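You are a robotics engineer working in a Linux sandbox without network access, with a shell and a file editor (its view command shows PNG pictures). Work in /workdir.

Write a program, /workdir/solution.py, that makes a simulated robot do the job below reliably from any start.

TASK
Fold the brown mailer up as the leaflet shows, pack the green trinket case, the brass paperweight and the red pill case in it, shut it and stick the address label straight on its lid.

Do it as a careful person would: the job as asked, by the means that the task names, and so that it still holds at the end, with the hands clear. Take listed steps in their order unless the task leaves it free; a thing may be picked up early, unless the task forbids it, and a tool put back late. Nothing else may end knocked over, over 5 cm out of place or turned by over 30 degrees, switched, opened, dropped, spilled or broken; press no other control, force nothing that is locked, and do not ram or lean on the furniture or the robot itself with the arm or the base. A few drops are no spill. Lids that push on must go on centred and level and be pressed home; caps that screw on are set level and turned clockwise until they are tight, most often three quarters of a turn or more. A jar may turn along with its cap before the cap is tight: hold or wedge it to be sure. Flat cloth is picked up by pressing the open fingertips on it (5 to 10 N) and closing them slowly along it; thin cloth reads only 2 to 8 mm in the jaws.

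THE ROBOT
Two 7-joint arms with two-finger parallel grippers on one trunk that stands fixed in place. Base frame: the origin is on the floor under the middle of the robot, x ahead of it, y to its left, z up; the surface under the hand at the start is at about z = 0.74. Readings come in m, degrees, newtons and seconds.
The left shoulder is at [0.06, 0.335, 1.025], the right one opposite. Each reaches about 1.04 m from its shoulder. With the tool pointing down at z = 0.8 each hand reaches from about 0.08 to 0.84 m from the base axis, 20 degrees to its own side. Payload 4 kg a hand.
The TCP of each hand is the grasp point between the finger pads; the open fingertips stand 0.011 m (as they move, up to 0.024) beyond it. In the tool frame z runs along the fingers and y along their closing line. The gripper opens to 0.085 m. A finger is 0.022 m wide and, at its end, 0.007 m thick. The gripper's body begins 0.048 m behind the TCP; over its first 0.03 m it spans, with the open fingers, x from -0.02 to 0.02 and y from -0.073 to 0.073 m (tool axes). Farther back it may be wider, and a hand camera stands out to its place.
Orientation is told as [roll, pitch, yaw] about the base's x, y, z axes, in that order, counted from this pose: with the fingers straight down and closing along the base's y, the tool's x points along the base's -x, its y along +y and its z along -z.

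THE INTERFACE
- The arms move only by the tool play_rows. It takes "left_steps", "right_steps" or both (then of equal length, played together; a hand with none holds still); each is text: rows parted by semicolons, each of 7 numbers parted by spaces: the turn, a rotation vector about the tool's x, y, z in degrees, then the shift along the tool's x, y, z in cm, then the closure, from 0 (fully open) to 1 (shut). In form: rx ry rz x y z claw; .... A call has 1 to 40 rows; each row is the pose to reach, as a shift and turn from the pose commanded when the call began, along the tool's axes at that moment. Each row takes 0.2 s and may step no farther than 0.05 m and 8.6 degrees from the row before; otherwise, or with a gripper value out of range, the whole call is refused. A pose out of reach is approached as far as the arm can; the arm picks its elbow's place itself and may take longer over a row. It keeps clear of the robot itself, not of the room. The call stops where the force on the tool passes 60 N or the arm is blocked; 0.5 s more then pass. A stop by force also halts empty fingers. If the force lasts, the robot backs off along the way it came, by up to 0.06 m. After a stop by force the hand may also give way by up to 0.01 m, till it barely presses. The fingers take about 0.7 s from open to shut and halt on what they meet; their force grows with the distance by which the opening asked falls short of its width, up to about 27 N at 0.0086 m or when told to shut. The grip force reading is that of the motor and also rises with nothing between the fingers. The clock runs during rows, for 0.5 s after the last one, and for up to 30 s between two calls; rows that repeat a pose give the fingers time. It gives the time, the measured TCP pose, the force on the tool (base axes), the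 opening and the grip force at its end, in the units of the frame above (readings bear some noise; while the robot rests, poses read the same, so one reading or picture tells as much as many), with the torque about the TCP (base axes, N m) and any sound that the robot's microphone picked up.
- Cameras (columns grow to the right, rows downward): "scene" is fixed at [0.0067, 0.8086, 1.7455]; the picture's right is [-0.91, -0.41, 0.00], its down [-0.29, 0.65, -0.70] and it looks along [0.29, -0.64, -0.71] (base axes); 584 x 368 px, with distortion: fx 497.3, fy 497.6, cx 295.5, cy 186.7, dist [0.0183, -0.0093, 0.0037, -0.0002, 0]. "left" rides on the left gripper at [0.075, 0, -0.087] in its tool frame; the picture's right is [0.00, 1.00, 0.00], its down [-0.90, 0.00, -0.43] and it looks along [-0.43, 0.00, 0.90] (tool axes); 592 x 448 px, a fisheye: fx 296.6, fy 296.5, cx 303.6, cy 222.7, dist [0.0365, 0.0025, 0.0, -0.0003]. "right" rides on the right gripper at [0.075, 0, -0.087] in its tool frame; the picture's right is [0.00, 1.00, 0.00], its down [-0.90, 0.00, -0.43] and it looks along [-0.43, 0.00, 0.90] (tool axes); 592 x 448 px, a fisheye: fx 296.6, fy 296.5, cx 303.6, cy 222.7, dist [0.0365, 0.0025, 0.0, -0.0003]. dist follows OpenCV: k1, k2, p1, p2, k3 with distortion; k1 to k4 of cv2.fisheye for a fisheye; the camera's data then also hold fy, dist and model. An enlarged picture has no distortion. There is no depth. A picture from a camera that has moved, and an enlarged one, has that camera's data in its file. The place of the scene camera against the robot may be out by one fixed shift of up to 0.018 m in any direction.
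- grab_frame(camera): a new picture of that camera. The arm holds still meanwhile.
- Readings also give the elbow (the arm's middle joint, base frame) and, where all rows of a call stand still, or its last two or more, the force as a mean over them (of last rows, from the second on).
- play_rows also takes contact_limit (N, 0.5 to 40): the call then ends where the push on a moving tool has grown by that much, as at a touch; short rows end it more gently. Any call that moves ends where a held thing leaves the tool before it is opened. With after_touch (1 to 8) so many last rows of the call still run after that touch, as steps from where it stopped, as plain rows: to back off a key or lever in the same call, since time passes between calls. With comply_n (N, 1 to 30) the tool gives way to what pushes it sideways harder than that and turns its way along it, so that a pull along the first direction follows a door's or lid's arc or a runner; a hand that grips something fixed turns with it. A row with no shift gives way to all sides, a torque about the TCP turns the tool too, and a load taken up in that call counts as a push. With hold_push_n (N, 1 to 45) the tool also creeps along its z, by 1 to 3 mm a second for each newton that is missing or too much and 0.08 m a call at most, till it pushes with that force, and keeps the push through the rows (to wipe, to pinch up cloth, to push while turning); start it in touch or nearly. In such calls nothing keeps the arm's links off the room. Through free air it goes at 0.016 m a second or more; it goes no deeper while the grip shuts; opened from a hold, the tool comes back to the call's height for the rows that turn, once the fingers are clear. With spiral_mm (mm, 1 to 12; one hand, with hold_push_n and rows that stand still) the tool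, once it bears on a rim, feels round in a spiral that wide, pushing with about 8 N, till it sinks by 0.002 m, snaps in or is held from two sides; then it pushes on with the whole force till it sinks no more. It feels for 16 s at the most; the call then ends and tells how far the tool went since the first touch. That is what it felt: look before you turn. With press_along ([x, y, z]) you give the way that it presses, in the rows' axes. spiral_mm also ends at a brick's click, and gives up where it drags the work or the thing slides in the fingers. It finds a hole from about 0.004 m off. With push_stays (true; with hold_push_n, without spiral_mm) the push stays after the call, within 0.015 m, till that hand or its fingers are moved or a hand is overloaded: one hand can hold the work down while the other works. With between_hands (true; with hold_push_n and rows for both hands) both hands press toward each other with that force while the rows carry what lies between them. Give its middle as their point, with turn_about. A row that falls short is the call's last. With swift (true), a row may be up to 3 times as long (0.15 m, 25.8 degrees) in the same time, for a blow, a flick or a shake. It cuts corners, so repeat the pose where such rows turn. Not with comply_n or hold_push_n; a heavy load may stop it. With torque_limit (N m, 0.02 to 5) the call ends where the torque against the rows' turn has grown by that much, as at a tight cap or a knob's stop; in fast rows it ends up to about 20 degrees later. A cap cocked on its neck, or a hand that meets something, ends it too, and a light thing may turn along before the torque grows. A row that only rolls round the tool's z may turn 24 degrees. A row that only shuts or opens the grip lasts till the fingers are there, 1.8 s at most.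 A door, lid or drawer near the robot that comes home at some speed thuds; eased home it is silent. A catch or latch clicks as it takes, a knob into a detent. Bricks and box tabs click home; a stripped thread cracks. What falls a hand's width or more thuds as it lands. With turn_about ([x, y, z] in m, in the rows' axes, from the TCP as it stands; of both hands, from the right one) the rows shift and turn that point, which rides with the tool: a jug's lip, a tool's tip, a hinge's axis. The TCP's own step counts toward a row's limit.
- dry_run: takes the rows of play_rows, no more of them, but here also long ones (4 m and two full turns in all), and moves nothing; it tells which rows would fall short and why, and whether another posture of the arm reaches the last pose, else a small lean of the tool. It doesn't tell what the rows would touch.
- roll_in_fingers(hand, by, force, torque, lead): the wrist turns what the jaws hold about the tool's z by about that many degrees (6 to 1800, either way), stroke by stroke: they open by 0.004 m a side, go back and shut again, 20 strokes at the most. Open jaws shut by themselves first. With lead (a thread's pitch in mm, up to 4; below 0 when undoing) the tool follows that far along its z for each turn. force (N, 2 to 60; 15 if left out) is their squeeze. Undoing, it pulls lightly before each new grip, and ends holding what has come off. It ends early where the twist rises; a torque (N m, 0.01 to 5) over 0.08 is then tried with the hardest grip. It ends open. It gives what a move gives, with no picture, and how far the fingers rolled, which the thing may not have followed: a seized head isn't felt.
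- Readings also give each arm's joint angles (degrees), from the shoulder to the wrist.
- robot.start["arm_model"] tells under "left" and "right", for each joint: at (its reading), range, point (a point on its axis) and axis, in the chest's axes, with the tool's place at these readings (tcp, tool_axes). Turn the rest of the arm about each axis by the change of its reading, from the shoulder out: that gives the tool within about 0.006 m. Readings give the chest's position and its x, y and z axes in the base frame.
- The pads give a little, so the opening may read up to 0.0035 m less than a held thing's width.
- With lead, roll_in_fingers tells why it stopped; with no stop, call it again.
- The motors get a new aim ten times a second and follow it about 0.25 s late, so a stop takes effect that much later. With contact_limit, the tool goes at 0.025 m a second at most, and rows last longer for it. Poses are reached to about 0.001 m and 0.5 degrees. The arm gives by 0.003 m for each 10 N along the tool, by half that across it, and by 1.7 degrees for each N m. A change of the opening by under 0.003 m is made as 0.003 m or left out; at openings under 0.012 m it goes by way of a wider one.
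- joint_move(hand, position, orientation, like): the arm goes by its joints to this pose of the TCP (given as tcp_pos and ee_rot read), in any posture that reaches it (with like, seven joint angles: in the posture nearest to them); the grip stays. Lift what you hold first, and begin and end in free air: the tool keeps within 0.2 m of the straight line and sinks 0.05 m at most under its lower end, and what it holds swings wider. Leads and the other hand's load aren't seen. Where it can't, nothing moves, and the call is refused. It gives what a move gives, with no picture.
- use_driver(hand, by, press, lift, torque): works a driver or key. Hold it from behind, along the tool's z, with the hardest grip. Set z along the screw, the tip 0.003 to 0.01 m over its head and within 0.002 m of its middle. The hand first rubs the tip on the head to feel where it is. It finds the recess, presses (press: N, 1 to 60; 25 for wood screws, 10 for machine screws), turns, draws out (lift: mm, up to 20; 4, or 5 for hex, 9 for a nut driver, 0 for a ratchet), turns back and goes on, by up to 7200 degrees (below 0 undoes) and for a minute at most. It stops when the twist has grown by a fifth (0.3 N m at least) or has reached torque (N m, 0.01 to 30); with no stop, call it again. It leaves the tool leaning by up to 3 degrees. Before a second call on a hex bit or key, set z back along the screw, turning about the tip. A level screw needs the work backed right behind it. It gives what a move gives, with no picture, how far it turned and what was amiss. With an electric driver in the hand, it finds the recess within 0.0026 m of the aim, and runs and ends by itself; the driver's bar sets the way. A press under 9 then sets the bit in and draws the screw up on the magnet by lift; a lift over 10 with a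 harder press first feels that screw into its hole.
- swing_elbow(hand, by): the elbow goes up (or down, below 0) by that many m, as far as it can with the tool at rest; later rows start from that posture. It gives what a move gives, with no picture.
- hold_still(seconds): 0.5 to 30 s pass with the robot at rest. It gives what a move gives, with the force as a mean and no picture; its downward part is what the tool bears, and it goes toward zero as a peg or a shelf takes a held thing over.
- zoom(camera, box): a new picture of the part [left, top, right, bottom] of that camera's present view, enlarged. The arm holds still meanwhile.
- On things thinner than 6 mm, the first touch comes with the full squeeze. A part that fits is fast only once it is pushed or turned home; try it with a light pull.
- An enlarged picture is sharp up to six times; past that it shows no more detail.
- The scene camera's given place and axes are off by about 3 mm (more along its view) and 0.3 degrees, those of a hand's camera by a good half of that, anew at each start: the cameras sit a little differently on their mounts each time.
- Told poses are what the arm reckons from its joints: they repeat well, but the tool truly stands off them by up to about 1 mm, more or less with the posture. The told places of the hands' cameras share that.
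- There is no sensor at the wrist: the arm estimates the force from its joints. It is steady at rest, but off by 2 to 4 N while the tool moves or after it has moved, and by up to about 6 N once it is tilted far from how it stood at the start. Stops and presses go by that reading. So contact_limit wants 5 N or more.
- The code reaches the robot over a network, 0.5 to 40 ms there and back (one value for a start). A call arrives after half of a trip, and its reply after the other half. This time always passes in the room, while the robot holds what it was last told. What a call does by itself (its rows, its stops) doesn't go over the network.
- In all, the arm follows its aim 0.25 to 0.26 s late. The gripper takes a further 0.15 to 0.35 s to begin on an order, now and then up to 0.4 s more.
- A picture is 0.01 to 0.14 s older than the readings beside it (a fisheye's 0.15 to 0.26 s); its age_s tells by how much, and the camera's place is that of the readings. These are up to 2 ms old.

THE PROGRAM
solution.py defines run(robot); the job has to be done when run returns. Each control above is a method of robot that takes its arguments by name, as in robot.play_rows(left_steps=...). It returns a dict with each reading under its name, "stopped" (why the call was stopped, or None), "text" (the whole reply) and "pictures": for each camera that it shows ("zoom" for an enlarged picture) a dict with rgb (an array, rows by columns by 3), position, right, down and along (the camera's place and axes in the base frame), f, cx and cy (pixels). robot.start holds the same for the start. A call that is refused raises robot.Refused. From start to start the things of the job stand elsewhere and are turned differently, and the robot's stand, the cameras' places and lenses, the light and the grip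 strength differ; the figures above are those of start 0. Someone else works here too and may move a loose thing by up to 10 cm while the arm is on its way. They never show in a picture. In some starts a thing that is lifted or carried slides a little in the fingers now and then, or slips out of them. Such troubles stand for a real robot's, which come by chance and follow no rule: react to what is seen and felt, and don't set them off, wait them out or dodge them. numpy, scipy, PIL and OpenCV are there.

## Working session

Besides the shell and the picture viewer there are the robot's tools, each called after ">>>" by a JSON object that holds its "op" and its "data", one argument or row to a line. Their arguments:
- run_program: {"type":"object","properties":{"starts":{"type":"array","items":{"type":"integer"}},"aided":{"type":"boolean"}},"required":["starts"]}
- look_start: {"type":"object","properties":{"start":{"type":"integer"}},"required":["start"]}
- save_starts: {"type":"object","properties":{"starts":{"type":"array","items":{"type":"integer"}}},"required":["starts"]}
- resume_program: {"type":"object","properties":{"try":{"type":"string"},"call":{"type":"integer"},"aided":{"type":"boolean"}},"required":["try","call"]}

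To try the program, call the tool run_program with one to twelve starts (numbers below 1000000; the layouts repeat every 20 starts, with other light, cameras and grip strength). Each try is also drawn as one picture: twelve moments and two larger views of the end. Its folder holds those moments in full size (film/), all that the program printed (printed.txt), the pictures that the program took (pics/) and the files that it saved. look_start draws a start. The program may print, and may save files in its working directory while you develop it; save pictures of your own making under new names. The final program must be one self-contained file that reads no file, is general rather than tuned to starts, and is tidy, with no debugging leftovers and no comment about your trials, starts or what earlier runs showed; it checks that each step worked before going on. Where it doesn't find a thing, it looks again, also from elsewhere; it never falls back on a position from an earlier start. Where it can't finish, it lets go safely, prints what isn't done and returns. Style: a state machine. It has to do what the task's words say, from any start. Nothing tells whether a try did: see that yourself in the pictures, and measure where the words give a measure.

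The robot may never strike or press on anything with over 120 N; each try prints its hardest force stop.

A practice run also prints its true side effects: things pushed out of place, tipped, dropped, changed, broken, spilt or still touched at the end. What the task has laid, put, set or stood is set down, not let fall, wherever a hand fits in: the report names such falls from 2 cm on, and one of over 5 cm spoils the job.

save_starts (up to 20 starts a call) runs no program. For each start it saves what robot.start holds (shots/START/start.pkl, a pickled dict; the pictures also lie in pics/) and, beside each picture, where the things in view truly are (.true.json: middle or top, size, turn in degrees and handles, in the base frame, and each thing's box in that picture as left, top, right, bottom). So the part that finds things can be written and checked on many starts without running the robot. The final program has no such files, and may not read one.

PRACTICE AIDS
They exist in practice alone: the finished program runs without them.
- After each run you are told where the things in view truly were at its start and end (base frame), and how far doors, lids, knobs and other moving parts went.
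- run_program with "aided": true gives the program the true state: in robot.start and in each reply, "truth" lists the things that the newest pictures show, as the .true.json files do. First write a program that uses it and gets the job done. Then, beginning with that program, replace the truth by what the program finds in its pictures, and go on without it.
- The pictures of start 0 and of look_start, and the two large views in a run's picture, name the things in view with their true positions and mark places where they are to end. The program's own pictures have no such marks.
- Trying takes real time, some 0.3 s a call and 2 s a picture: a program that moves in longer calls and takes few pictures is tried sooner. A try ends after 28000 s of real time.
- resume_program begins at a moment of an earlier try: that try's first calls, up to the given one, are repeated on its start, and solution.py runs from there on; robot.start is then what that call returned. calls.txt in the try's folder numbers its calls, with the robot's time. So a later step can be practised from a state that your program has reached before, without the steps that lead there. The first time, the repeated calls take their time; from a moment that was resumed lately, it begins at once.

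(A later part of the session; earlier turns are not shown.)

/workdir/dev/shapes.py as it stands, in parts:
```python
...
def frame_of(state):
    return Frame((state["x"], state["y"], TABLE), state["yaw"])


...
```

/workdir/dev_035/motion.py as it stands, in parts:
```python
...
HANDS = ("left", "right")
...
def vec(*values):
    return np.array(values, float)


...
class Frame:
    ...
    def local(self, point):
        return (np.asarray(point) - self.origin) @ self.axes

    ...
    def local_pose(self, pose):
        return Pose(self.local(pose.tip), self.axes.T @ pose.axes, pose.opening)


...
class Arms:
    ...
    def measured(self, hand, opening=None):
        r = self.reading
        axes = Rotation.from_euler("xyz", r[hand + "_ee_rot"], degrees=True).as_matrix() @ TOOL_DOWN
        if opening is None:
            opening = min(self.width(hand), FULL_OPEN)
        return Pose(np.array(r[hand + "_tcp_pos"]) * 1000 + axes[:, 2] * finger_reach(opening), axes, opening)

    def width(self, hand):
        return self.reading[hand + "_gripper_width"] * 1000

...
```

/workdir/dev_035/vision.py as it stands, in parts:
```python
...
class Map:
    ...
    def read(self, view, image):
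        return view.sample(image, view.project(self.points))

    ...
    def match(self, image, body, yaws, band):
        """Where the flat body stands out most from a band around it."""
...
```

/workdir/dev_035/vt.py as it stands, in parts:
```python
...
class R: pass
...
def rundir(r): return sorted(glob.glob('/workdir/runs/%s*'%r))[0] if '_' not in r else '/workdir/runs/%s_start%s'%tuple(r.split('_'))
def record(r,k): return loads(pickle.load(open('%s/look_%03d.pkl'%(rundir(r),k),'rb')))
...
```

```bash
cd /workdir; for f in runs/036*/log.txt; do echo "== $f"; sed -E 's/ #[0-9]+ t[0-9]+:/:/; s/^([0-9]+)[a-z_]+/|\1/' $f | tr -d '\n'; echo; done
```

```text
== runs/036_start10/log.txt
|0: edge 379.5 leaf 9999.0 items 3|1: b r g goal(470,-60,-87)|2: lag8 12 fw=27/29 13 fw=?/92 rfe=-40/-40 lfe=-40/-39|3: lag6 FAULT7 TROUBLE fault|3: 16 rw=?/29 RECOVERED|4: 17 e-3,0,-0 18 e-4,1,-0 FAULT9 TROUBLE fault|4: 19 bw=?/83 LID=1/0 rw=-4/-6 lbe=-9/0 mv64 goal(470,-60,-87) RECOVERED 24 bw=?/90 LID=?/0 rw=-2/-3 lbe=-22/-22|5: goal(490,-170,-87)|6: 29 rfe=85/86 rbe=87/88 rw=0/-13|7: 30 rw=0/-13 31 rw=0/-13 32 rw=0/-13 lfe=88/86|8: lag3 34 liw=31/35 {#252 cc}|9: goal(520,-70,-87)|10: lag4 41 riw=31/35 {#296 cc}|11: g in0.98 (-53,12) /(-56,9,11)|12: b in0.94 (57,-18) /(56,-13,11)|13: r FAULTDROP TROUBLE fault|13: in0.97 (-8,-28) /(-10,-25,12) RECOVERED draw {#379 stopped in row 4 (right hand): the force on the tool changed by as much as was asked; the commanded pose now lies on the row's lin} in0.93 (6,24) /(5,22,12)|14: 56 rw=101/106|15: 59 lw=101/108|16: c9/2 c9/6 c9/4 c9/3 c9/4 FAULT15 TROUBLE fault|16: 62 LID=34/36 TF=67/92 rw=100/104 lw=100/110 RECOVERED 63 TF=67/89 64 TF=67/83 c9/3 c9/5 c9/5 c9/4 c9/4 c9/6|17: 65 LID=83/85 TF=96/97 66 LID=91/89 TF=88/87|18: FAULT4 TROUBLE fault|18: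 69 TF=88/89 rw=100/105 lw=100/111 RECOVERED|19: held -2,2,0.1|20:|21:
== runs/036_start15/log.txt
|0: edge 280.5 leaf 776.0 items 3|1: g r b goal(470,-60,-87)|2: lag6 12 fw=24/26 mv7 13 fw=?/90 rfe=-41/-38 lfe=-41/-37|3: lag7 16 rw=28/28|4: 19 bw=?/87 LID=?/0 rw=-1/-2 lbe=-18/-18|5: goal(510,-150,-87)|6: 24 rfe=86/80|7: 27 lfe=85/85|8: lag3 29 liw=30/35 FAULT10 TROUBLE fault|8: 30 low=48/45 lwt=22/47 liw=71/48 mv84 g 32 liw=71/48 goal(510,-150,-87) 33 liw=71/47 RECOVERED 34 lwt=22/46 liw=71/48 35 lwt=22/45 liw=71/48 {#259 cc}|9: goal(520,-70,-87)|10: lag5 42 riw=32/36 {#303 cc}|11: g in0.98 (-53,15) /(-55,10,11)|12: b TROUBLE a move ended early (stopped in row 2 (right hand): the held thing left|12: RECOVERED b in0.97 (55,-17) /(57,-13,11)|13: r FAULTDROP TROUBLE fault|13: in0.42 None /(139,-23,9) r RECOVERED r in0.97 (9,21) /(10,21,12)|14: FAULT5 TROUBLE fault|14: 64 TF=0/1 rw=91/96 lw=0/-2 RECOVERED|15: 67 lw=100/103|16: c10/0 c10/2 c10/4 c10/2 c10/5 c10/6|17: 70 LID=83/82 TF=96/97 71 LID=92/90 TF=?/89|18: held 1,-5,0.8|19: held -2,4,-0.2|20:|21:
== runs/036_start16/log.txt
|0: edge 280.5 leaf 784.0 items 3|1: r g b goal(470,-60,-87)|2: lag10 12 fw=24/23 mv7 13 fw=?/92 rfe=-41/-39 lfe=-41/-39|3: lag6 16 rw=28/27|4: FAULT5 TROUBLE fault|4: 19 bw=?/41 LID=?/0 rbe=0/1 rw=13/13 RECOVERED 22 bw=?/90 LID=?/0 rw=0/-4 lbe=-19/-19 mv6|5: goal(500,-110,-80)|6: 27 rfe=85/81 rbe=86/81 rw=0/-13|7: 28 rw=0/-15 29 rw=0/-15 30 rw=0/-15 lfe=86/86|8: lag3 32 rw=0/-15 liw=31/37 {#229 cc}|9: goal(520,-70,-87)|10: lag3 39 riw=30/33 {#273 cc}|11: g in0.98 (-53,13) /(-56,9,11)|12: b in0.97 (57,-17) /(58,-14,11)|13: r FAULTDROP TROUBLE fault|13: in0.60 None /(69,-14,29) TROUBLE the red pill case is not in sight|13: in0.59 None /(69,-15,29) TROUBLE the red pill case is not in sight
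== runs/036_start3/log.txt
|0: edge 229.5 leaf 696.0 items 3|1: g(-5,-1) r b goal(450,-200,-87)|2: FAULT7 TROUBLE fault|2: 12 fw=?/3 RECOVERED lag8 15 fw=24/23 mv7 16 fw=?/91 rfe=-41/-39 lfe=-41/-40|3: lag6 19 rw=28/28|4: 22 bw=?/90 LID=?/0 rw=-1/-5 lbe=-18/-18|5: r 24 mv20 TROUBLE the mailer has moved|5: RECOVERED goal(510,-130,-87)|6: 29 rw=1/-13 30 rfe=87/80 rbe=85/80 rw=1/-13|7: 31 rw=1/-15 32 rw=1/-15 33 rw=1/-15 lfe=86/90 lbe=87/90|8: 34 rw=1/-15 lag3 35 liw=32/36 FAULT9 TROUBLE fault|8: 36 low=?/36 lwt=5/31 liw=46/32 mv32 37 liw=46/29 goal(510,-130,-87) 38 liw=45/29 RECOVERED 39 lwt=5/26 liw=45/30 40 lwt=5/25 liw=45/28 {#298 cc}|9: goal(520,-70,-87)|10: lag3 47 riw=29/34 {#343 cc}|11: {#354 stopped in row 3 (right hand): the force on the tool changed by as much as was asked; the commanded pose now lies on the row's lin} TROUBLE a move ended early (stopped in row 3 (right hand): the force on the to|11: RECOVERED g FAULTDROP TROUBLE fault|11: in0.93 (69,-16) /(68,-14,11) RECOVERED draw {#402 stopped in row 4 (right hand): the force on the tool changed by as much as was asked; the commanded pose now lies on the row's lin} in0.98 (-51,13) /(-54,11,11)|12: b in0.97 (55,-15) /(55,-11,11)|13: r in0.94 (9,15) /(8,21,12)|14: 65 rw=100/106|15: 68 lw=101/107|16: c9/2 c9/4 c9/3 FAULT13 TROUBLE fault|16: 71 LID=27/29 TF=64/63 rw=100/106 lw=100/107 mv6 RECOVERED c10/3 c10/3 c10/4 c10/4 c10/3 c10/3|17: 74 LID=82/84 TF=96/97 75 LID=91/89 TF=88/87|18: held -1,-1,-0.3|19: held -1,-0,-0.7|20:|21:
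== runs/036_start4/log.txt
|0: edge 229.5 leaf 768.0 items 3|1: b TROUBLE a move ended early (stopped in row 8 (right hand): the held thing left|1: RECOVERED b r g TROUBLE a move ended early (stopped in row 9 (right hand): the held thing left|1: RECOVERED g goal(470,-60,-87)|2: lag8 18 fw=24/24 19 fw=?/90 rfe=-40/-38 lfe=-40/-38|3: lag7 22 rw=28/28|4: 25 bw=?/90 LID=?/-1 rw=2/-1 lbe=-19/-17 mv9|5: goal(510,-90,-87)|6: 30 rfe=85/85 rbe=87/84|7: 33 lfe=86/86 lbe=87/85|8: lag3 35 liw=32/37 FAULT8 TROUBLE fault|8: 36 low=?/10 liw=32/19 mv47 g b r RECOVERED 40 mv90 TROUBLE the mailer has moved|8: 41 lwt=5/18 goal(510,-90,-87) RECOVERED {#340 cc}|9:|10: lag4 50 riw=29/34 FAULT13 TROUBLE fault|10: 51 row=42/39 rwt=6/29 riw=49/30 RECOVERED 52 riw=49/29 53 riw=49/28 {#397 cc}|11: g {#416 stopped in row 2 (right hand): the force on the tool changed by as much as was asked; the commanded pose now lies on the row's lin} in0.98 (-52,4) /(-55,8,11)|12: b in0.97 (55,-19) /(56,-14,11)|13: r TROUBLE a move ended early (stopped in row 4 (right hand): the held thing left|13: RECOVERED r in0.96 (9,18) /(9,18,12)|14: 69 rw=100/107|15: 72 lw=99/105|16: c9/1 c9/4 c9/3 c9/4 c9/5 c9/5|17: 75 LID=82/83 TF=96/97 76 LID=91/86 TF=88/88|18: held -0,5,0.4|19: held -1,3,0.3|20:|21:
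== runs/036_start7/log.txt
|0: edge 331.5 leaf 824.0 items 3|1: r b g goal(480,-60,-87)|2: lag9 12 fw=24/24 mv7 FAULT10 TROUBLE fault|2: 13 e0,9,0 fw=?/120 rfe=-0/-6 lfe=-0/-3 mv10 RECOVERED 14 fw=68/112 mv10 15 fw=68/112 16 fw=?/90 rfe=-40/-37 lfe=-40/-37|3: lag7 19 rw=29/28|4: 22 bw=?/90 LID=?/0 rw=-1/-6 lbe=-18/-18|5: goal(500,-140,-87)|6: FAULT5 TROUBLE fault|6: 27 rbe=78/78 rw=1/-26 RECOVERED 28 bw=76/90 rw=1/-28 29 bw=76/90 rw=1/-31 30 bw=76/90 rfe=86/86 rw=1/-31|7: 31 bw=76/90 rw=1/-31 32 bw=76/90 rw=1/-31 33 lfe=87/85 lbe=86/83|8: lag2 35 e3,-1,0 liw=31/36 {#249 cc}|9: 37 rw=1/-31 goal(520,-70,-87) 38 rw=1/-31|10: 40 rw=1/-27 lag4 42 riw=30/34 {#293 cc} 43 rw=1/-24|11: g {#312 stopped in row 2 (right hand): the force on the tool changed by as much as was asked; the commanded pose now lies on the row's lin} in0.97 (-53,16) /(-55,7,11)|12: b FAULTDROP TROUBLE fault|12: in0.96 (70,-3) /(73,1,11) RECOVERED draw {#354 stopped in row 4 (right hand): the force on the tool changed by as much as was asked; the commanded pose now lies on the row's lin} in0.95 (57,-12) /(58,-9,11)|13: r in0.96 (9,15) /(8,19,12)|14: 57 rw=101/108|15: 60 lw=100/108|16: 61 e0,-3,-1 FAULT7 TROUBLE fault|16: {#437 left hand OOR: row 12 (row 12: joint 4 at its end; short by 0.004 m and 0.0 degrees)} 63 TF=57/62 rw=100/102 lw=100/108 mv7 RECOVERED c9/2 c9/6 c9/24 TROUBLE something blocks the lid|16: 66 LID=28/30 TF=60/61 rw=101/105 lw=100/104 mv8 RECOVERED c9/2 c9/2 c9/2 c9/3 c9/4 c9/4|17: 69 LID=84/85 TF=96/97 70 LID=91/88 TF=88/87|18: held 2,-2,-4.3|19: held -1,3,-0.3 FAULT3 TROUBLE fault|19: 76 TF=88/85 rw=100/105 lw=100/104 RECOVERED|20:|21: TROUBLE the label is not on the lid|18: 80 TF=88/82 rw=100/105 lw=100/104 RECOVERED TROUBLE the label is not in sight|18: 82 TF=88/81 rw=100/105 lw=100/104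 RECOVERED TROUBLE the label is not in sight|18: 84 TF=88/81 rw=100/105 lw=100/104 RECOVERED TROUBLE the label is not in sight
```

```bash
cd /workdir
cat dev/vt.py; cat dev/shapes.py
```

```text
"""vision test helpers"""
import sys, time, pickle, glob
sys.path.insert(0,'/workdir/dev')
exec(''.join(open('/workdir/dev/%s.py' % n).read() for n in ('motion','shapes','vision','plan','job','dbg')))
class R: pass
def new_lens(): return {(h,k):0.0 for h in HANDS for k in LENS_ERRORS}
def spheres_of(reading):
    r=R(); r.start=reading; a=Arms(r)
    return [np.concatenate(v) for v in zip(*[hand_spheres(a.measured(h),1000*np.array(reading[h+'_elbow'])) for h in HANDS])]
def rundir(r): return sorted(glob.glob('/workdir/runs/%s*'%r))[0] if '_' not in r else '/workdir/runs/%s_start%s'%tuple(r.split('_'))
def record(r,k): return loads(pickle.load(open('%s/look_%03d.pkl'%(rundir(r),k),'rb')))
def views_of(L,lens=None):
    sp=spheres_of(L['reading'])
    return [View(h,{**p,'rgb':cv2.imdecode(p['rgb'],1)},sp,L['lens'] if lens is None else lens).learn_table(L['mailer']) for h,p in zip(L['hands'],L['pics'])]
def true_state(L,base=None):
    T=L['T']; s=dict(base or L['mailer'] or MAILER.lying(0,0,0)); m=T.get('brown mailer')
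    if m: s.update(x=m['centre'][0]*1000,y=m['centre'][1]*1000,yaw=m['yaw'])
    for n in MAILER.creases:
        t=T.get('brown mailer '+TRUE_NAME.get(n,n))
        if t: s[n]=t['now']
    return s
def draw(view,pairs=(),sign=None,raw=False):
    c=view.colour; g=c[...,2]; im=np.clip(np.exp(np.stack([g-c[...,1],g,g+c[...,0]],-1))-4,0,255)
    if sign: im=np.repeat(np.clip(view.signs[sign]*120+60,0,255)[...,None],3,2)
    im[view.open==0]*=np.array([1,.55,.55]); im=np.ascontiguousarray(im.astype(np.uint8))
    for body,state in pairs:
        if state is None: continue
        if raw:
            for r in body.rings(state): cv2.polylines(im,[np.int32(view.project(r)*16)],True,(255,255,0),1,cv2.LINE_AA,4)
        o,p,e,n=outline_samples(view,body,state)
        if not len(e): continue
        d=edge_offsets(view,body.sign,e,n,4)
        for q,k in zip(e,d): cv2.circle(im,tuple(np.int32(q*16)),22,(0,255,0) if abs(k)<2 else (0,0,255),-1,cv2.LINE_AA,4)
    return im
def sheet(ims,cols,w=None,out='/workdir/v.png'):
    if w: ims=[cv2.resize(x,(w,x.shape[0]*w//x.shape[1]),interpolation=cv2.INTER_AREA) for x in ims]
    ims=ims+[ims[0]*0]*(-len(ims)%cols)
    cv2.imwrite(out,np.vstack([np.hstack(ims[i:i+cols]) for i in range(0,len(ims),cols)]))
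def err(s,t,period=360):
    if s is None: return 'None'
    return '%.0f,%.0f'%(s['x']-1000*t['centre'][0],s['y']-1000*t['centre'][1])+(',%.1f'%wrap(s['yaw']-t['yaw'],period) if period else '')
def view_ok(v,p): return v.sample(v.open,v.project(p+np.pad(np.array(circle(48)),((0,0),(0,1))))).all()


# The mailer's own frame (mm): origin under the middle of its floor, x along the front wall to the right, y toward the lid.
TABLE = 740.0
CARD = 3.0
HALF_DEPTH, WALL = 56.5, 58.0
EAR_HINGE, SIDE_HINGE, TOP_HINGE, INNER_HINGE, SIDE_END = 100.0, 103.0, 161.0, 168.3, 224.5
WING_HINGE, WING_END, WING_MIDDLE = 92.0, 141.0, 182.0
LID_LENGTH, FLAP_LENGTH = 109.0, 52.5
LABEL_WIDTH, LABEL_LENGTH, LABEL_HEIGHT = 60.0, 84.0, 75.0
HAND_OF = {1: "right", -1: "left"}
END_OF = {-1: "front", 1: "back"}


def rectangle(left, front, right, back):
    return [(left, front), (right, front), (right, back), (left, back)]


def mirrored(half):
    return list(half) + [(-x, y) for x, y in reversed(half)]


def circle(radius):
    return [(radius * cos(a), radius * sin(a)) for a in range(0, 360, 15)]


class Panel:
    """A flat piece, given as it lies unfolded, that may hinge on its parent along a crease."""

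    def __init__(self, name, outline, parent=None, crease=(0, 0), outward=(1, 0)):
        self.name, self.parent = name, parent
        self.crease, self.axis = vec(*crease, 0), np.cross(vec(*outward, 0), Z)
        corners = np.array(outline, float)
        if cv2.contourArea(corners.astype(np.float32), True) < 0:
            corners = corners[::-1]
        ring, points, tangents = [], [], []
        for a, b in zip(corners, np.roll(corners, -1, 0)):
            count = max(1, round(np.linalg.norm(b - a) / 6))
            ring += [a + (b - a) * k / count for k in range(0, count, 3)]
            points += [a + (b - a) * (k + 0.5) / count for k in range(count)]
            tangents += [unit(b - a)] * count
        self.ring, self.points, self.tangents = (np.pad(v, ((0, 0), (0, 1))) for v in (ring, points, tangents))


class Body:
    """Hinged panels. A state gives the plane that the body lies on, its place there and the angle of each crease."""

    def __init__(self, panels, thickness, sign):
        self.panels, self.thickness, self.sign = panels, thickness, sign
        self.creases = [p.name for p in panels if p.parent]
        self.owner = np.concatenate([[i] * len(p.points) for i, p in enumerate(panels)])
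        self.points = np.vstack([p.points for p in panels])
        self.tangents = np.vstack([p.tangents for p in panels])

    def lying(self, x, y, yaw, height=0.0):
        plane = np.eye(3), (TABLE + height + self.thickness / 2) * Z
        return {"plane": plane, "x": float(x), "y": float(y), "yaw": float(yaw), **dict.fromkeys(self.creases, 0.0)}

    def placed(self, state):
        """Axes and origin of each panel."""
        frames = {}
        for p in self.panels:
            if p.parent:
                axes, origin = frames[p.parent]
                fold = turn(p.axis, state[p.name])
                frames[p.name] = axes @ fold, origin + axes @ (p.crease - fold @ p.crease)
            else:
                axes, origin = state["plane"]
                sag = cv2.Rodrigues(np.radians([state.get("pitch", 0.0), state.get("roll", 0.0), 0.0]))[0]
                frames[p.name] = axes @ sag @ turn(Z, state["yaw"]), origin + axes @ vec(state["x"], state["y"], state.get("z", 0))
        return frames

    def carry(self, state, points, owner):
        axes, origins = (np.array(v) for v in zip(*self.placed(state).values()))
        return np.einsum("nij,nj->ni", axes[owner], points) + origins[owner]

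    def rings(self, state):
        return [p.ring @ axes.T + origin for p, (axes, origin) in zip(self.panels, self.placed(state).values())]


def mailer_panels():
    rim, fold, tip = HALF_DEPTH + WALL, HALF_DEPTH + WALL + LID_LENGTH, HALF_DEPTH + WALL + LID_LENGTH + FLAP_LENGTH
    notch = [(10, -rim), (7, 7 - rim), (2, 10 - rim)]
    ear = [(EAR_HINGE, 60), (150, 60), (152.5, 62), (152.5, 96.5), (127, 110.5), (EAR_HINGE, 112)]
    wing = [(WING_HINGE, 117), (108, 124), (123, 135), (134, 148), (WING_END, 163), (WING_END, 201), (WING_HINGE, 217)]
    panels = [
        Panel("floor", rectangle(-SIDE_HINGE, -HALF_DEPTH, SIDE_HINGE, HALF_DEPTH)),
        Panel("front wall", mirrored([(EAR_HINGE, -HALF_DEPTH), (EAR_HINGE, -rim)] + notch), "floor", (0, -HALF_DEPTH), (0, -1)),
        Panel("back wall", rectangle(-EAR_HINGE, HALF_DEPTH, EAR_HINGE, rim), "floor", (0, HALF_DEPTH), (0, 1)),
        Panel("lid", rectangle(-WING_HINGE, rim, WING_HINGE, fold), "back wall", (0, rim), (0, 1)),
        Panel("flap", mirrored([(87.5, fold), (87.5, tip - 20), (85, tip - 10), (77.5, tip - 2.5), (67.5, tip)]),
              "lid", (0, fold), (0, 1))]
    for side, hand in HAND_OF.items():
        def add(name, outline, parent, crease, end=1):
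            panels.append(Panel(hand + " " + name, [(side * x, end * y) for x, y in outline], parent, (side * crease, 0), (side, 0)))

        for end, name in END_OF.items():
            add(name + " ear", ear, name + " wall", EAR_HINGE, end)
        add("outer wall", rectangle(SIDE_HINGE, -58, TOP_HINGE, 58), "floor", SIDE_HINGE)
        add("wall top", [(TOP_HINGE, -58), (INNER_HINGE, -54), (INNER_HINGE, 54), (TOP_HINGE, 58)], hand + " outer wall", TOP_HINGE)
        add("inner wall", [(INNER_HINGE, -54), (SIDE_END, -51), (SIDE_END, 51), (INNER_HINGE, 54)], hand + " wall top", INNER_HINGE)
        add("wing", wing, "lid", WING_HINGE)
    return panels


MAILER = Body(mailer_panels(), CARD, "card")
LABEL = Body([Panel("label", rectangle(-LABEL_WIDTH / 2, -LABEL_LENGTH / 2, LABEL_WIDTH / 2, LABEL_LENGTH / 2))], 0.0, "paper")
GREEN, BRASS, RED = "green trinket case", "brass paperweight", "red pill case"
ITEM_SIZE = {GREEN: (40.0, 72.0), BRASS: (43.0, 43.0), RED: (48.0, 48.0)}
ITEM_HEIGHT = 18.0
ITEM_BODY = {name: Body([Panel(name, circle(w / 2) if w == l else rectangle(-w / 2, -l / 2, w / 2, l / 2))], 0.0, "item")
             for name, (w, l) in ITEM_SIZE.items()}
INSIDE, OUTSIDE = (-93, -53, 93, 53), (-105, -59, 105, 59)


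def frame_of(state):
    return Frame((state["x"], state["y"], TABLE), state["yaw"])


def clearance(frame, rectangles, points):
    """How far each point lies outside all the rectangles; negative inside."""
    local = frame.local(np.reshape(points, (-1, 3)))[:, None, :2]
    sides = np.array(rectangles, float)
    beyond = np.maximum(sides[:, :2] - local, local - sides[:, 2:])
    return (np.linalg.norm(np.maximum(beyond, 0), axis=2) + np.minimum(beyond.max(2), 0)).min(1)
```

```bash
cd /workdir; cat dev/vision.py
```

```text
LENS_ERRORS = ("right", "down", "along", "pitch", "pan", "roll")


def hand_spheres(pose, elbow):
    """Balls (centre, radius) that together cover a hand and its forearm."""
    half, tip = max(pose.opening, 0.0) / 2, finger_reach(max(pose.opening, 0.0))
    balls = [(0, 0, -78, 40), (0, 0, -130, 48), (-44, 0, -102, 30), (80, 0, -97, 32), (58, -22, -160, 38), (58, 22, -160, 38)]
    for s in (-1, 1):
        balls += [(0, s * (half + 5), tip - d, 14) for d in (6, 18, 30)]
        balls += [(0, s * (half + 16), tip - 47, 20), (0, s * (half / 2 + 36), -55, 23), (0, s * (half / 3 + 42), -76, 25)]
    balls += [(0, 0, -d, 50) for d in (180, 220, 265, WRIST_LENGTH)]
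    balls = np.array(balls, float)
    centres = pose.tcp + balls[:, :3] @ pose.axes.T
    return np.vstack([centres, np.linspace(centres[-1], elbow, 8)]), np.concatenate([balls[:, 3], np.full(8, 55.0)])


class View:
    """A picture of a hand's fisheye camera, with the parts that the robot itself hides."""

    def __init__(self, hand, picture, spheres, lens):
        self.hand, self.lens = hand, lens
        self.told_place = 1000 * np.array(picture["position"], float)
        self.told_axes = np.column_stack([unit(picture[k]) for k in ("right", "down", "along")])
        self.focal, self.middle = vec(picture["f"], picture["fy"]), vec(picture["cx"], picture["cy"])
        self.distortion = np.concatenate([np.array(picture["dist"][:4], float)[::-1], [1.0]])
        red, green, blue = cv2.split(np.log(cv2.GaussianBlur(np.asarray(picture["rgb"], np.float32), (0, 0), 0.8) + 4))
        self.colour = cv2.merge([red - green, green - blue, green])
        self.open = self.unhidden(*spheres)
        self.signs = {}

    def camera(self, lens=None):
        error = np.array([(lens or self.lens)[self.hand, k] for k in LENS_ERRORS])
        return self.told_place + self.told_axes @ error[:3], self.told_axes @ cv2.Rodrigues(np.radians(error[3:]))[0]

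    def project(self, points, lens=None):
        place, axes = self.camera(lens)
        rays = (points - place) @ axes
        across = np.hypot(rays[..., 0], rays[..., 1]) + 1e-9
        angle = np.minimum(np.arctan2(across, rays[..., 2]), 1.9)
        return self.middle + self.focal * rays[..., :2] * (angle * np.polyval(self.distortion, angle ** 2) / across)[..., None]

    def unhidden(self, centres, radii):
        mask = np.zeros(self.colour.shape[:2], np.uint8)
        cv2.circle(mask, tuple(int(v) for v in self.middle), int(1.03 * self.focal[0]), 1, -1)
        place = self.camera()[0]
        for centre, radius in zip(centres, radii):
            distance = np.linalg.norm(centre - place)
            ray = (centre - place) / distance
            spread = math.asin(min(1.0, radius / distance))
            if distance > 1.15 * radius and math.acos(ray @ self.told_axes[:, 2]) - spread < 1.1:
                axes = aim(ray, self.told_axes[:, 0] + 0.01 * Z)
                rim = ray * math.cos(spread) + np.array(circle(math.sin(spread))) @ axes[:, :2].T
                cv2.fillPoly(mask, [np.int32(self.project(place + rim))], 0)
        return mask

    @staticmethod
    def sample(image, pixels):
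        flat = np.asarray(pixels, np.float32).reshape(-1, 2)
        padded = np.resize(flat, (len(flat) // 1000 + 1, 1000, 2))
        values = cv2.remap(image, padded, None, cv2.INTER_LINEAR)
        return values.reshape(-1, *image.shape[2:])[:len(flat)].reshape(pixels.shape[:-1] + image.shape[2:])

    def outline(self, body, state):
        """The pixels that the body would cover."""
        mask = np.zeros_like(self.open)
        rings = body.rings(state)
        pixels = np.int32(np.round(16 * self.project(np.vstack(rings))))
        for polygon in np.split(pixels, np.cumsum([len(r) for r in rings[:-1]])):
            cv2.fillPoly(mask, [polygon], 1, shift=4)
        return mask

    def learn_table(self, mailer=None):
        """Notes the table's colour, and from it what looks like card, paper or a thing to pack."""
        ground = np.stack(np.meshgrid(np.arange(385, 735, 8.0), np.arange(-640, 400, 8.0), [TABLE]), -1).reshape(-1, 3)
        pixels = self.project(ground)
        free = self.open if mailer is None else self.open & (1 - cv2.dilate(self.outline(MAILER, mailer), np.ones((9, 9))))
        seen = self.sample(free, pixels) > 0
        if seen.sum() < 40:
            self.open[:] = 0
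            seen[:] = True
        colour = self.colour - np.float32(np.median(self.sample(self.colour, pixels[seen]), 0))
        redness, yellowness, light = cv2.split(colour)
        tint = np.hypot(redness, yellowness - np.clip(yellowness, 0, 0.07))
        self.relative = colour
        self.signs = {"card": np.clip((yellowness - 0.5 * redness) / 0.065, -0.5, 1.6),
                      "paper": np.clip((light - yellowness) / 0.7, -0.5, 1.6),
                      "item": np.clip(np.maximum(tint / 0.13, (light - 0.2) / 0.4), 0, 1.2)}
        return self


def outline_samples(view, body, state, only_seen=True):
    """The edge points of the body that lie on its outline in the view: owners, points, pixels and outward normals."""
    def pixels(points):
        return view.project(body.carry(state, points, body.owner))

    middle = pixels(body.points)
    along = pixels(body.points + body.tangents) - middle
    normal = along[:, ::-1] * (1, -1) / (np.linalg.norm(along, axis=1)[:, None] + 1e-9)
    normal *= np.sign(np.sum(normal * (pixels(body.points + np.cross(body.tangents, Z)) - middle), 1))[:, None]
    face = np.sign(np.sum(normal * (pixels(body.points + Z) - middle), 1))
    points = body.points + np.outer(face * body.thickness / 2, Z)
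    edge = pixels(points)
    cover = view.outline(body, state)
    keep = np.linalg.norm(along, axis=1) > 0.25
    for start, step, covered in ((edge, 2, 0), (edge, 5, 0), (middle, -3, 1)):
        keep &= view.sample(cover, start + step * normal) == covered
        if only_seen:
            keep &= view.sample(view.open, start + 2 * step * normal) > 0
    return body.owner[keep], points[keep], edge[keep], normal[keep]


def edge_offsets(view, sign, edge, normal, reach):
    """How far outward (pixels) the picture shows each edge; NaN where it shows none."""
    steps = np.arange(-reach - 3, reach + 4)
    grid = edge[:, None, None] + normal[:, None, None] * steps[:, None, None] + (normal[:, ::-1] * (1, -1))[:, None, None] * vec(-2, 0, 2)[:, None]

    def sides(image):
        windows = np.lib.stride_tricks.sliding_window_view(view.sample(image, grid).mean(2), 7, axis=1)
        return windows[..., :3] @ vec(0.3, 0.35, 0.35), windows[..., 4:] @ vec(0.35, 0.35, 0.3)

    inside, outside = sides(view.signs[sign])
    drop = 0.55 * (inside - outside) + 0.75 * np.tanh(np.abs(np.subtract(*sides(view.relative[..., 2]))) / 0.25)
    usable = (inside > 0.25) & (inside > outside) & (view.sample(view.open, grid[:, 3:-3, 1]) > 0)
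    merit = np.minimum(drop, 1.0) * usable * (1 - 0.4 * (steps[3:-3] / reach) ** 2) + 0.05 * drop
    best = np.clip(merit.argmax(1), 1, 2 * reach - 1)
    rows = np.arange(len(edge))
    before, peak, after = (drop[rows, best + k] for k in (-1, 0, 1))
    fine = np.clip((after - before) / np.maximum(2 * (2 * peak - before - after), 1e-3), -1, 1)
    return np.where((peak > 0.4) & usable[rows, best], best - reach + fine, np.nan)


def fit(views, body, state, slack, reaches=(12, 8, 5, 4)):
    """Lays the body's outline on the edges in the views.

    `slack` tells for each free entry of the state, or of the cameras' errors, how far off it may be.
    Returns the new state, the share of the outline that matches, and how far off each entry may still be.
    """
    names, spread = list(slack), np.array(list(slack.values()), float)
    state = {**state, **views[0].lens}
    prior = np.array([state[n] for n in names])
    matched, doubt = 0.0, spread
    for reach in reaches:
        slopes, errors, total = [np.zeros((0, len(names)))], [np.zeros(0)], 0
        for view in views:
            owner, points, edge, normal = outline_samples(view, body, state)
            if len(edge) < 4:
                continue
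            offset = edge_offsets(view, body.sign, edge, normal, reach)
            world = body.carry(state, points, owner)
            scale = np.hypot(0.7, 0.7 * view.focal[0] / np.linalg.norm(world - view.told_place, axis=1))
            base = view.project(world, state)
            columns = []
            for name in names:
                nudged = {**state, name: state[name] + 0.1}
                moved = world if name in view.lens else body.carry(nudged, points, owner)
                columns.append(np.sum((view.project(moved, nudged) - base) * normal, 1) / 0.1)
            found = np.isfinite(offset)
            slopes.append((np.column_stack(columns) / scale[:, None])[found])
            errors.append(((offset + np.sum((edge - base) * normal, 1)) / scale)[found])
            total += len(edge)
        slopes, errors = np.vstack(slopes), np.concatenate(errors)
        now = np.array([state[n] for n in names])
        step = np.zeros(len(names))
        for width in (reach, reach / 2, reach / 4, 1.0):
            weight = 0.25 / (1 + ((errors - slopes @ step) / max(width, 1.0)) ** 2)
            information = slopes.T @ (slopes * weight[:, None]) + np.diag(spread ** -2)
            step = np.linalg.solve(information, slopes.T @ (weight * errors) + (prior - now) / spread ** 2)
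        state.update(zip(names, (now + step).tolist()))
        views[0].lens.update({n: state[n] for n in names if n in views[0].lens})
        matched = np.sum(np.abs(errors - slopes @ step) < 2) / max(total, 12)
        doubt = np.sqrt(np.diag(np.linalg.inv(information)))
    return {n: v for n, v in state.items() if n not in views[0].lens}, matched, dict(zip(names, doubt))


class Map:
    """A level plane at a height over the table, cut into square cells."""

    def __init__(self, low, high, cell, height=0.0):
        self.low, self.cell = np.array(low, float), cell
        xs, ys = (np.arange(a, b, cell, dtype=float) for a, b in zip(low, high))
        self.points = np.stack(np.meshgrid(xs, ys, [TABLE + height]), -1)[:, :, 0]

    def read(self, view, image):
        return view.sample(image, view.project(self.points))

    def merged(self, views, sign):
        """The mean of a sign over the views that show each cell, and which cells are shown at all."""
        seen = [self.read(v, v.open) for v in views]
        total = sum(self.read(v, v.signs[sign]) * s for v, s in zip(views, seen))
        return np.float32(total / np.maximum(sum(seen), 1)), sum(seen) > 0

    def place(self, cell):
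        return self.low + self.cell * np.asarray(cell, float)

    def match(self, image, body, yaws, band):
        """Where the flat body stands out most from a band around it."""
        size = int((np.linalg.norm(body.points, axis=1).max() + band) / self.cell) + 2
        kernel = cv2.getStructuringElement(cv2.MORPH_ELLIPSE, (2 * round(band / self.cell) + 1,) * 2)
        padded = cv2.copyMakeBorder(image, *[size] * 4, cv2.BORDER_CONSTANT)
        best = (-np.inf,)
        for yaw in yaws:
            mask = np.zeros((2 * size + 1,) * 2, np.float32)
            for ring in body.rings(body.lying(0, 0, yaw)):
                cv2.fillPoly(mask, [np.int32(np.round(ring[:, :2] / self.cell + size))], 1)
            inner, outer = mask - cv2.erode(mask, kernel), cv2.dilate(mask, kernel) - mask
            _, score, _, cell = cv2.minMaxLoc(cv2.matchTemplate(padded, inner / inner.sum() - outer / outer.sum(), cv2.TM_CCORR))
            best = max(best, (score, *self.place(cell), yaw))
        return best[1:]


PLACE = {"x": 12.0, "y": 12.0, "yaw": 6.0}
SAG = {"z": 3.0, "pitch": 8.0, "roll": 8.0}


def find_blank(views):
    plane = Map((130, -640), (950, 560), 4)
    image, seen = plane.merged(views, "card")
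    x, y, yaw = plane.match(np.float32(np.where(seen, np.clip(image, 0, 1), 0.3)), MAILER, range(-180, 180, 4), 14)
    state, matched, _ = fit(views, MAILER, MAILER.lying(x, y, yaw), PLACE)
    return state if matched > 0.6 else None


def swept(views, state, creases):
    """The state in which the creases, turned alike, cover the most card and the least of anything else."""
    gains = [np.float32((2 * np.clip(v.signs["card"], 0, 1) - 1) * v.open) for v in views]

    def merit(trial):
        covered = sum(cv2.sumElems(cv2.bitwise_and(g, g, mask=v.outline(MAILER, trial)))[0] for v, g in zip(views, gains))
        return covered - 3 * abs(trial[creases[0]] - state[creases[0]])

    lowest = 0 if "wall" in creases[0] else -60
    return max([state] + [{**state, **dict.fromkeys(creases, float(a))} for a in range(lowest, 125, 5)], key=merit)


def shifted(views, state, reach, step):
    """The place nearby at which the mailer's outline agrees best with the views."""
    shifts = np.stack(np.meshgrid(*[np.arange(-reach, reach + 1, step, dtype=float)] * 2, [0.0]), -1).reshape(-1, 3)
    best = (-np.inf, 0.0, 0.0, 0.0)
    probes = []
    for view in views:
        owner, points, edge, normal = (v[::3] for v in outline_samples(view, MAILER, state, False))
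        if len(edge):
            gap = normal * (0.6 * step * view.focal[0] / np.linalg.norm(MAILER.carry(state, points, owner) - view.told_place, axis=1))[:, None]
            probes.append((view, owner, points, gap, np.float32(np.clip(view.signs["card"], 0, 1))))
    for yaw in state["yaw"] + np.arange(-reach, reach + 1, step) / 3:
        score = np.zeros(len(shifts))
        for view, owner, points, gap, card in probes:
            pixels = view.project(MAILER.carry({**state, "yaw": yaw}, points, owner) + shifts[:, None])
            seen = view.sample(view.open, pixels - gap) * view.sample(view.open, pixels + gap)
            score += np.sum(seen * (view.sample(card, pixels - gap) - view.sample(card, pixels + gap)), 1)
        best = max(best, (score.max(), *shifts[score.argmax(), :2], yaw))
    return {**state, "x": state["x"] + best[1], "y": state["y"] + best[2], "yaw": best[3]}


def track_mailer(views, state, unsure):
    """Follows the mailer from its last state; `unsure` lists the groups of creases that may have changed much."""
    best = None, 0.0
    for searches in ((), ((24, 8),), ((120, 15), (16, 8))):
        guess = state
        for reach, step in searches:
            guess = shifted(views, guess, reach, step)
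        for creases in unsure:
            guess = swept(views, guess, creases)
        bent = {n: 4.0 for n in MAILER.creases if guess[n] % 90}
        guess, matched, doubt = fit(views, MAILER, guess, {**PLACE, **bent})
        if matched > best[1] and max(doubt[n] for n in PLACE) < 2:
            best = guess, matched
        if best[1] > 0.8:
            break
    return best


def find_label(views, low=(220, -60), high=(780, 560)):
    """The label that waits on its dispenser, with its free end toward the robot."""
    plane = Map(low, high, 3, LABEL_HEIGHT)
    found = []
    for view in views:
        image, seen = plane.merged([view], "paper")
        image = cv2.morphologyEx(np.clip(image, 0, 1), cv2.MORPH_CLOSE, np.ones((3, 3)))
        x, y, yaw = plane.match(np.float32(np.where(seen, image, 0.4)), LABEL, range(-170, -5, 6), 9)
        state, matched, doubt = fit([view], LABEL, LABEL.lying(x, y, yaw, LABEL_HEIGHT), PLACE, (6, 4, 4))
        if matched > 0.7 and max(doubt.values()) < 2.5:
            found.append((doubt["yaw"] / matched ** 2, state))
    return min(found, key=lambda f: f[0])[1] if found else None


def find_table_edge(views):
    plane = Map((150, -560), (450, 380), 3)
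    steps = []
    for view in views:
        warmth = plane.read(view, view.relative[..., 0] + view.relative[..., 1])
        seen = plane.read(view, view.open) > 0
        step = np.clip(warmth[:, 3:] - warmth[:, :-3], -0.3, 0.3)
        steps.append(np.where(seen[:, 3:] & seen[:, :-3], step, 0))
    profile = np.vstack(steps).mean(0)
    return plane.place((profile.argmax() + 1.5, 0))[0] if profile.max() > 0.04 else None


def find_leaflet(views, dispenser):
    """Points of the table that the white leaflet stands on or hides."""
    plane = Map((560, -640), (960, 560), 8)
    points = []
    for view in views:
        white = (plane.read(view, view.signs["paper"]) > 0.7) & (plane.read(view, view.open) > 0)
        white &= np.linalg.norm(plane.points - dispenser, axis=2) > 130
        count, parts, sizes, _ = cv2.connectedComponentsWithStats(np.uint8(white))
        points.append(plane.points[np.isin(parts, [i for i in range(1, count) if sizes[i, 4] * plane.cell ** 2 > 5000])])
    return np.vstack(points)


def find_blobs(view, plane):
    """Small things that stand out from table and card, each with the name that its colour tells, if any."""
    mask = cv2.morphologyEx(np.uint8(plane.read(view, view.signs["item"]) > 0.7), cv2.MORPH_CLOSE, np.ones((3, 3)))
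    colour, seen = plane.read(view, view.relative), plane.read(view, view.open) > 0
    paper = plane.read(view, view.signs["paper"])
    blobs = []
    for contour in cv2.findContours(mask, cv2.RETR_EXTERNAL, cv2.CHAIN_APPROX_NONE)[0]:
        hull = cv2.convexHull(contour)
        centre, sides, angle = cv2.minAreaRect(hull)
        width, length = sorted((np.array(sides) + 0.8) * plane.cell)
        if not (30 < width < 68 and length < 100 and cv2.contourArea(contour) > 0.6 * cv2.contourArea(hull)):
            continue
        inside = cv2.fillConvexPoly(np.zeros_like(mask), hull, 1)
        rim, around = (cv2.dilate(inside, np.ones((size, size))) > inside for size in (3, 13))
        if not seen[rim].all() or np.mean(paper[around] > 0.7) > 0.25:
            continue
        redness, yellowness, light = np.median(colour[(inside & mask) > 0], 0)
        if length > 68 and redness < -0.12 and (yellowness > 0 or length > 1.55 * width):
            name = GREEN
        elif redness > 0.05 and yellowness < 0.09:
            name = RED
        elif yellowness > 0.14 and redness < 0.06 and width < 50:
            name = BRASS
        elif light > 0.1 and 36 < width < 54 and length < 64:
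            name = None
        else:
            continue
        blobs.append((name, Frame((*plane.place(centre), TABLE), angle + 90 * (sides[0] > sides[1]))))
    return blobs


def find_items(views, known, wanted):
    """The things to pack that the views show whole.

    One that glares is told by where it was last, or by being the only round one of the `wanted` that is still missing.
    """
    plane = Map((220, -760), (860, 200), 1.5, ITEM_HEIGHT / 2)
    blobs = [(np.linalg.norm(place.origin - v.told_place), name, place) for v in views for name, place in find_blobs(v, plane)]
    blobs.sort(key=lambda blob: -blob[0])
    found = {name: place for _, name, place in blobs if name}
    for _, name, place in blobs:
        if name is None:
            near = [n for n, p in {**known, **found}.items() if np.linalg.norm(p.origin - place.origin) < 25]
            names = near or [n for n in (BRASS, RED) if n in wanted and n not in found]
            name = names[0] if len(names) == 1 and GREEN not in names else None
        if name:
            found[name] = place
    return found


def find_inside(view, box, name, packed):
    """Where the item lies in the open box, beside the `packed` ones; places are in the box's own frame."""
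    plane = Map(box.origin[:2] - 130, box.origin[:2] + 130, 2, ITEM_HEIGHT)
    image = np.clip(plane.read(view, view.signs["item"]), 0, 1)
    image *= clearance(box, [INSIDE], plane.points).reshape(image.shape) < 0

    def footprint(item, x, y, yaw):
        ring = ITEM_BODY[item].rings(ITEM_BODY[item].lying(x, y, yaw))[0]
        return cv2.fillPoly(np.zeros(image.shape, np.uint8), [np.int32(np.round((ring[:, :2] - plane.low) / plane.cell))], 1)

    for other, place in packed.items():
        image[cv2.dilate(footprint(other, *box.point(place.origin)[:2], box.yaw + place.yaw), np.ones((5, 5))) > 0] *= 0.4
    x, y, yaw = plane.match(image, ITEM_BODY[name], range(0, 180, 10 if name == GREEN else 180), 10)
    find_inside.score = image[footprint(name, x, y, yaw) > 0].mean()
    if find_inside.score < 0.7:
        return None
    return Frame(box.local(vec(x, y, TABLE)), yaw - box.yaw)
```

```bash
cd /workdir; cat > /tmp/lab.py <<'E'
exec(open('/workdir/dev/vt.py').read())
import os
for r in sys.argv[1:]:
    d=rundir(r); ks=sorted(int(f[-7:-4]) for f in glob.glob(d+'/look_*.pkl'))[-12:]
    print('==',r)
    for k in ks:
        L=record(r,k)
        if int(re.match(r'\d+',L['tag']).group())<18: continue
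        t=L['T'].get('address label'); m=L['T'].get('brown mailer'); s=L['mailer']
        rr=R(); rr.start=L['reading']; a=Arms(rr)
        b=frame_of(s)
        out=''
        for h in HANDS:
            p=b.local_pose(a.measured(h))
            if abs(p.axes[2,2])<0.7 and a.width(h)<30: out+=' %s sw%.0f dip%.0f tip%s w%.1f'%(h[0],math.degrees(math.atan2(p.axes[0,2],p.axes[1,2])),-math.degrees(math.asin(p.axes[2,2])),np.int32(p.tip),a.width(h))
        print(k,L['tag'],t and '%s yaw %.1f tilt %s'%(np.int32(b.local(vec(*t['centre'])*1000)),t['yaw']-s['yaw'],t.get('tilt')), m and 'box %.1f/%.1f'%(m['yaw'],s['yaw']),out)
E
python3 /tmp/lab.py 036_3 036_4 036_10 036_15 036_7
```

```text
== 036_3
76 18take_l [-372  -18   75] yaw 31.5 tilt 0 box -84.0/-84.5 
77 18take_l [-372  -18   75] yaw 31.5 tilt 0 box -84.0/-84.5 
78 18take_l [-361  -37  152] yaw 33.5 tilt 31 box -84.0/-84.5  r sw-86 dip23 tip[-334  -52  167] w0.4
79 19stick_ [ 21   4 127] yaw -0.5 tilt 36 box -84.0/-84.5  r sw-54 dip19 tip[ 36 -21 145] w0.4
80 19stick_ [21  3 91] yaw -0.5 tilt 36 box -84.0/-84.5  r sw-54 dip19 tip[ 36 -22 109] w0.4
81 20press_ [21  0 59] yaw 0.6 tilt 2 box -84.0/-84.6 
82 20press_ [20  0 59] yaw 0.3 tilt 2 box -84.0/-84.3 
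83 21check_ [20  0 59] yaw 0.4 tilt 2 box -84.0/-84.4 
== 036_4
77 18take_l [-489 -138   75] yaw 25.4 tilt 0 box -87.0/-87.4  l sw45 dip8 tip[-519 -201  178] w24.9
78 18take_l [-489 -138   75] yaw 25.4 tilt 0 box -87.0/-87.4  l sw45 dip8 tip[-520 -199   78] w24.9
79 18take_l [-481 -159  152] yaw 20.4 tilt 28 box -87.0/-87.4  l sw48 dip13 tip[-484 -187  167] w0.3
80 19stick_ [ 18   1 127] yaw -2.6 tilt 36 box -87.0/-87.4  l sw72 dip10 tip[  2 -20 145] w0.3
81 19stick_ [19  1 91] yaw -3.5 tilt 36 box -87.0/-87.5  l sw73 dip10 tip[  3 -21 109] w0.3
82 20press_ [13 -7 59] yaw -7.7 tilt 2 box -87.0/-87.3 
83 20press_ [14 -7 58] yaw -7.4 tilt 2 box -87.0/-87.6 
84 21check_ [14 -7 59] yaw -7.4 tilt 2 box -87.0/-87.6 
== 036_10
67 18take_l [-249  134   75] yaw 22.1 tilt 0 box -86.0/-86.1  l sw47 dip8 tip[-282   74  178] w24.4
68 18take_l [-249  134   75] yaw 22.1 tilt 0 box -86.0/-86.1  l sw47 dip8 tip[-281   74   79] w24.4
69 18take_l [-341   -7  305] yaw -92.9 tilt 90 box -86.0/-86.1 
70 19stick_ [ 18   3 126] yaw -2.9 tilt 36 box -86.0/-86.1  l sw73 dip10 tip[  2 -20 145] w0.4
71 19stick_ [19  2 90] yaw -3.1 tilt 36 box -86.0/-85.9  l sw73 dip10 tip[  3 -21 109] w0.4
72 20press_ [13 -6 59] yaw -6.1 tilt 2 box -86.0/-85.9 
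73 20press_ [14 -6 59] yaw -5.6 tilt 2 box -86.0/-86.4 
74 21check_ [14 -6 59] yaw -5.7 tilt 2 box -86.0/-86.3 
== 036_15
72 18take_l [-342   63   75] yaw 23.1 tilt 0 box -86.0/-86.1  l sw46 dip8 tip[-375    2  177] w24.8
73 18take_l [-342   63   75] yaw 23.1 tilt 0 box -86.0/-86.1  l sw46 dip8 tip[-374    2   77] w24.8
74 18take_l [-334   43  151] yaw 19.1 tilt 28 box -86.0/-86.1  l sw49 dip13 tip[-338   14  167] w0.3
75 19stick_ [ 18   0 125] yaw -2.9 tilt 36 box -86.0/-86.1  l sw72 dip10 tip[  2 -20 144] w0.3
76 19stick_ [19  0 89] yaw -2.7 tilt 36 box -86.0/-86.3  l sw73 dip10 tip[  3 -20 108] w0.3
77 20press_ [14 -8 59] yaw -7.8 tilt 2 box -86.0/-86.2 
78 20press_ [14 -8 59] yaw -7.9 tilt 2 box -86.0/-86.1 
79 21check_ [14 -8 59] yaw -7.9 tilt 2 box -86.0/-86.1 
== 036_7
74 19stick_ [ 19   1 124] yaw -2.8 tilt 36 box -89.0/-89.2  l sw73 dip10 tip[  3 -21 144] w0.4
75 19stick_ [19  1 90] yaw -2.2 tilt 36 box -89.0/-88.8  l sw72 dip10 tip[  3 -20 108] w0.4
76 19stick_ [-208  -11  194] yaw -18.2 tilt 58 box -89.0/-88.8 
77 20press_ [-208  -12  194] yaw -17.9 tilt 58 box -89.0/-89.1 
78 20press_ [-207  -12  194] yaw -17.9 tilt 58 box -89.0/-89.1 
79 21check_ [-208  -13  194] yaw -17.9 tilt 58 box -89.0/-89.1 
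80 18take_l [-206  -14  193] yaw -25.9 tilt 59 box -89.0/-89.1 
81 18take_l [-235   34    0] yaw 106.1 tilt 180 None  l sw41 dip8 tip[-310   14  178] w26.1
82 18take_l [-235   34    0] yaw 106.1 tilt 180 None 
83 18take_l [-234   34    0] yaw 106.0 tilt 180 None  l sw41 dip8 tip[-310   15  179] w24.6
84 18take_l [-234   34    0] yaw 106.0 tilt 180 None 
85 18take_l [-235   34    0] yaw 106.1 tilt 180 None  l sw41 dip8 tip[-310   14  179] w25.0
```

```bash
cd /workdir; python3 /tmp/lab.py 035_22 035_24 035_5 035_27 035_29 035_30 035_32 035_33 035_35 035_77 035_38 | grep -E "==|19stick|21check|20check" | awk '/==/{print; n=0; next} {n++; if(n>=2) print}' | cut -c1-110; grep -o "held [-0-9.,]*" runs/035*/log.txt | awk 'NR%2==0' | tr '\n' ' ' | sed 's/runs\/035_start//g; s/\/log.txt//g'
```

```text
== 035_22
60 19stick_ [17  1 91] yaw -0.9 tilt 36 box -87.0/-87.1  l sw44 dip23 tip[  3 -20 108] w0.4
61 20check_ [ 8  1 59] yaw 1.2 tilt 2 box -86.0/-87.2 
== 035_24
59 19stick_ [20  1 90] yaw 3.3 tilt 36 box -87.0/-87.3  r sw-64 dip15 tip[ 36 -20 108] w0.4
60 20check_ [23 -2 59] yaw 0.4 tilt 2 box -87.0/-87.4 
== 035_5
64 19stick_ [21  0 89] yaw 3.8 tilt 36 box -87.0/-86.8  r sw-63 dip14 tip[ 35 -22 108] w0.4
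65 20check_ [22 -2 59] yaw 2.8 tilt 2 box -87.0/-86.8 
== 035_27
61 19stick_ [20  0 90] yaw 3.2 tilt 36 box -86.0/-86.2  r sw-64 dip14 tip[ 35 -22 108] w0.4
62 20check_ [21 -3 59] yaw 2.3 tilt 2 box -86.0/-86.3 
== 035_29
64 19stick_ [22  4 93] yaw 2.6 tilt 36 box -88.0/-87.6  l sw44 dip22 tip[  3 -19 109] w0.4
65 20check_ [10  3 58] yaw 0.5 tilt 2 box -87.0/-87.5 
== 035_30
67 19stick_ [19  1 88] yaw 2.8 tilt 37 box -86.0/-85.8  r sw-63 dip15 tip[ 36 -21 108] w0.5
68 20check_ [21  0 59] yaw 2.2 tilt 2 box -86.0/-86.2 
== 035_32
64 19stick_ [20  1 90] yaw -3.2 tilt 36 box -87.0/-86.8  l sw54 dip19 tip[  3 -21 109] w0.4
65 20check_ [ 5  0 59] yaw 0.6 tilt 2 box -86.0/-86.6 
== 035_33
64 19stick_ [21  0 90] yaw -3.6 tilt 36 box -86.0/-86.4  l sw44 dip22 tip[  3 -20 108] w0.3
65 20check_ [ 8  3 59] yaw 0.3 tilt 2 box -85.0/-86.3 
== 035_35
61 19stick_ [18  2 90] yaw 2.4 tilt 36 box -86.0/-86.4  r sw-63 dip15 tip[ 36 -20 107] w0.4
62 20check_ [22 -2 59] yaw 2.5 tilt 2 box -86.0/-86.5 
== 035_77
64 19stick_ [20  0 91] yaw -3.5 tilt 36 box -86.0/-86.5  l sw54 dip19 tip[  3 -21 109] w0.3
65 20check_ [ 9 -1 59] yaw 1.3 tilt 2 box -86.0/-86.3 
== 035_38
59 19stick_ [19  0 92] yaw 0.1 tilt 36 box -87.0/-87.1  l sw44 dip22 tip[  3 -21 108] w0.5
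60 20check_ [ 7  1 59] yaw 0.7 tilt 2 box -86.0/-86.7 
22:held 0,3,0.7 24:held 1,4,0.4 27:held 0,2,-0.3 29:held -2,2,1.1 30:held  30:held 2,4,-0.1 32:held -2,2,0.2 33:held  33:held -4,5,0.1 35:held 2,3,-0.1 38:held -2,4,-0.6 5:held 1,4,-0.2 77:held -1,3,0.2 
```

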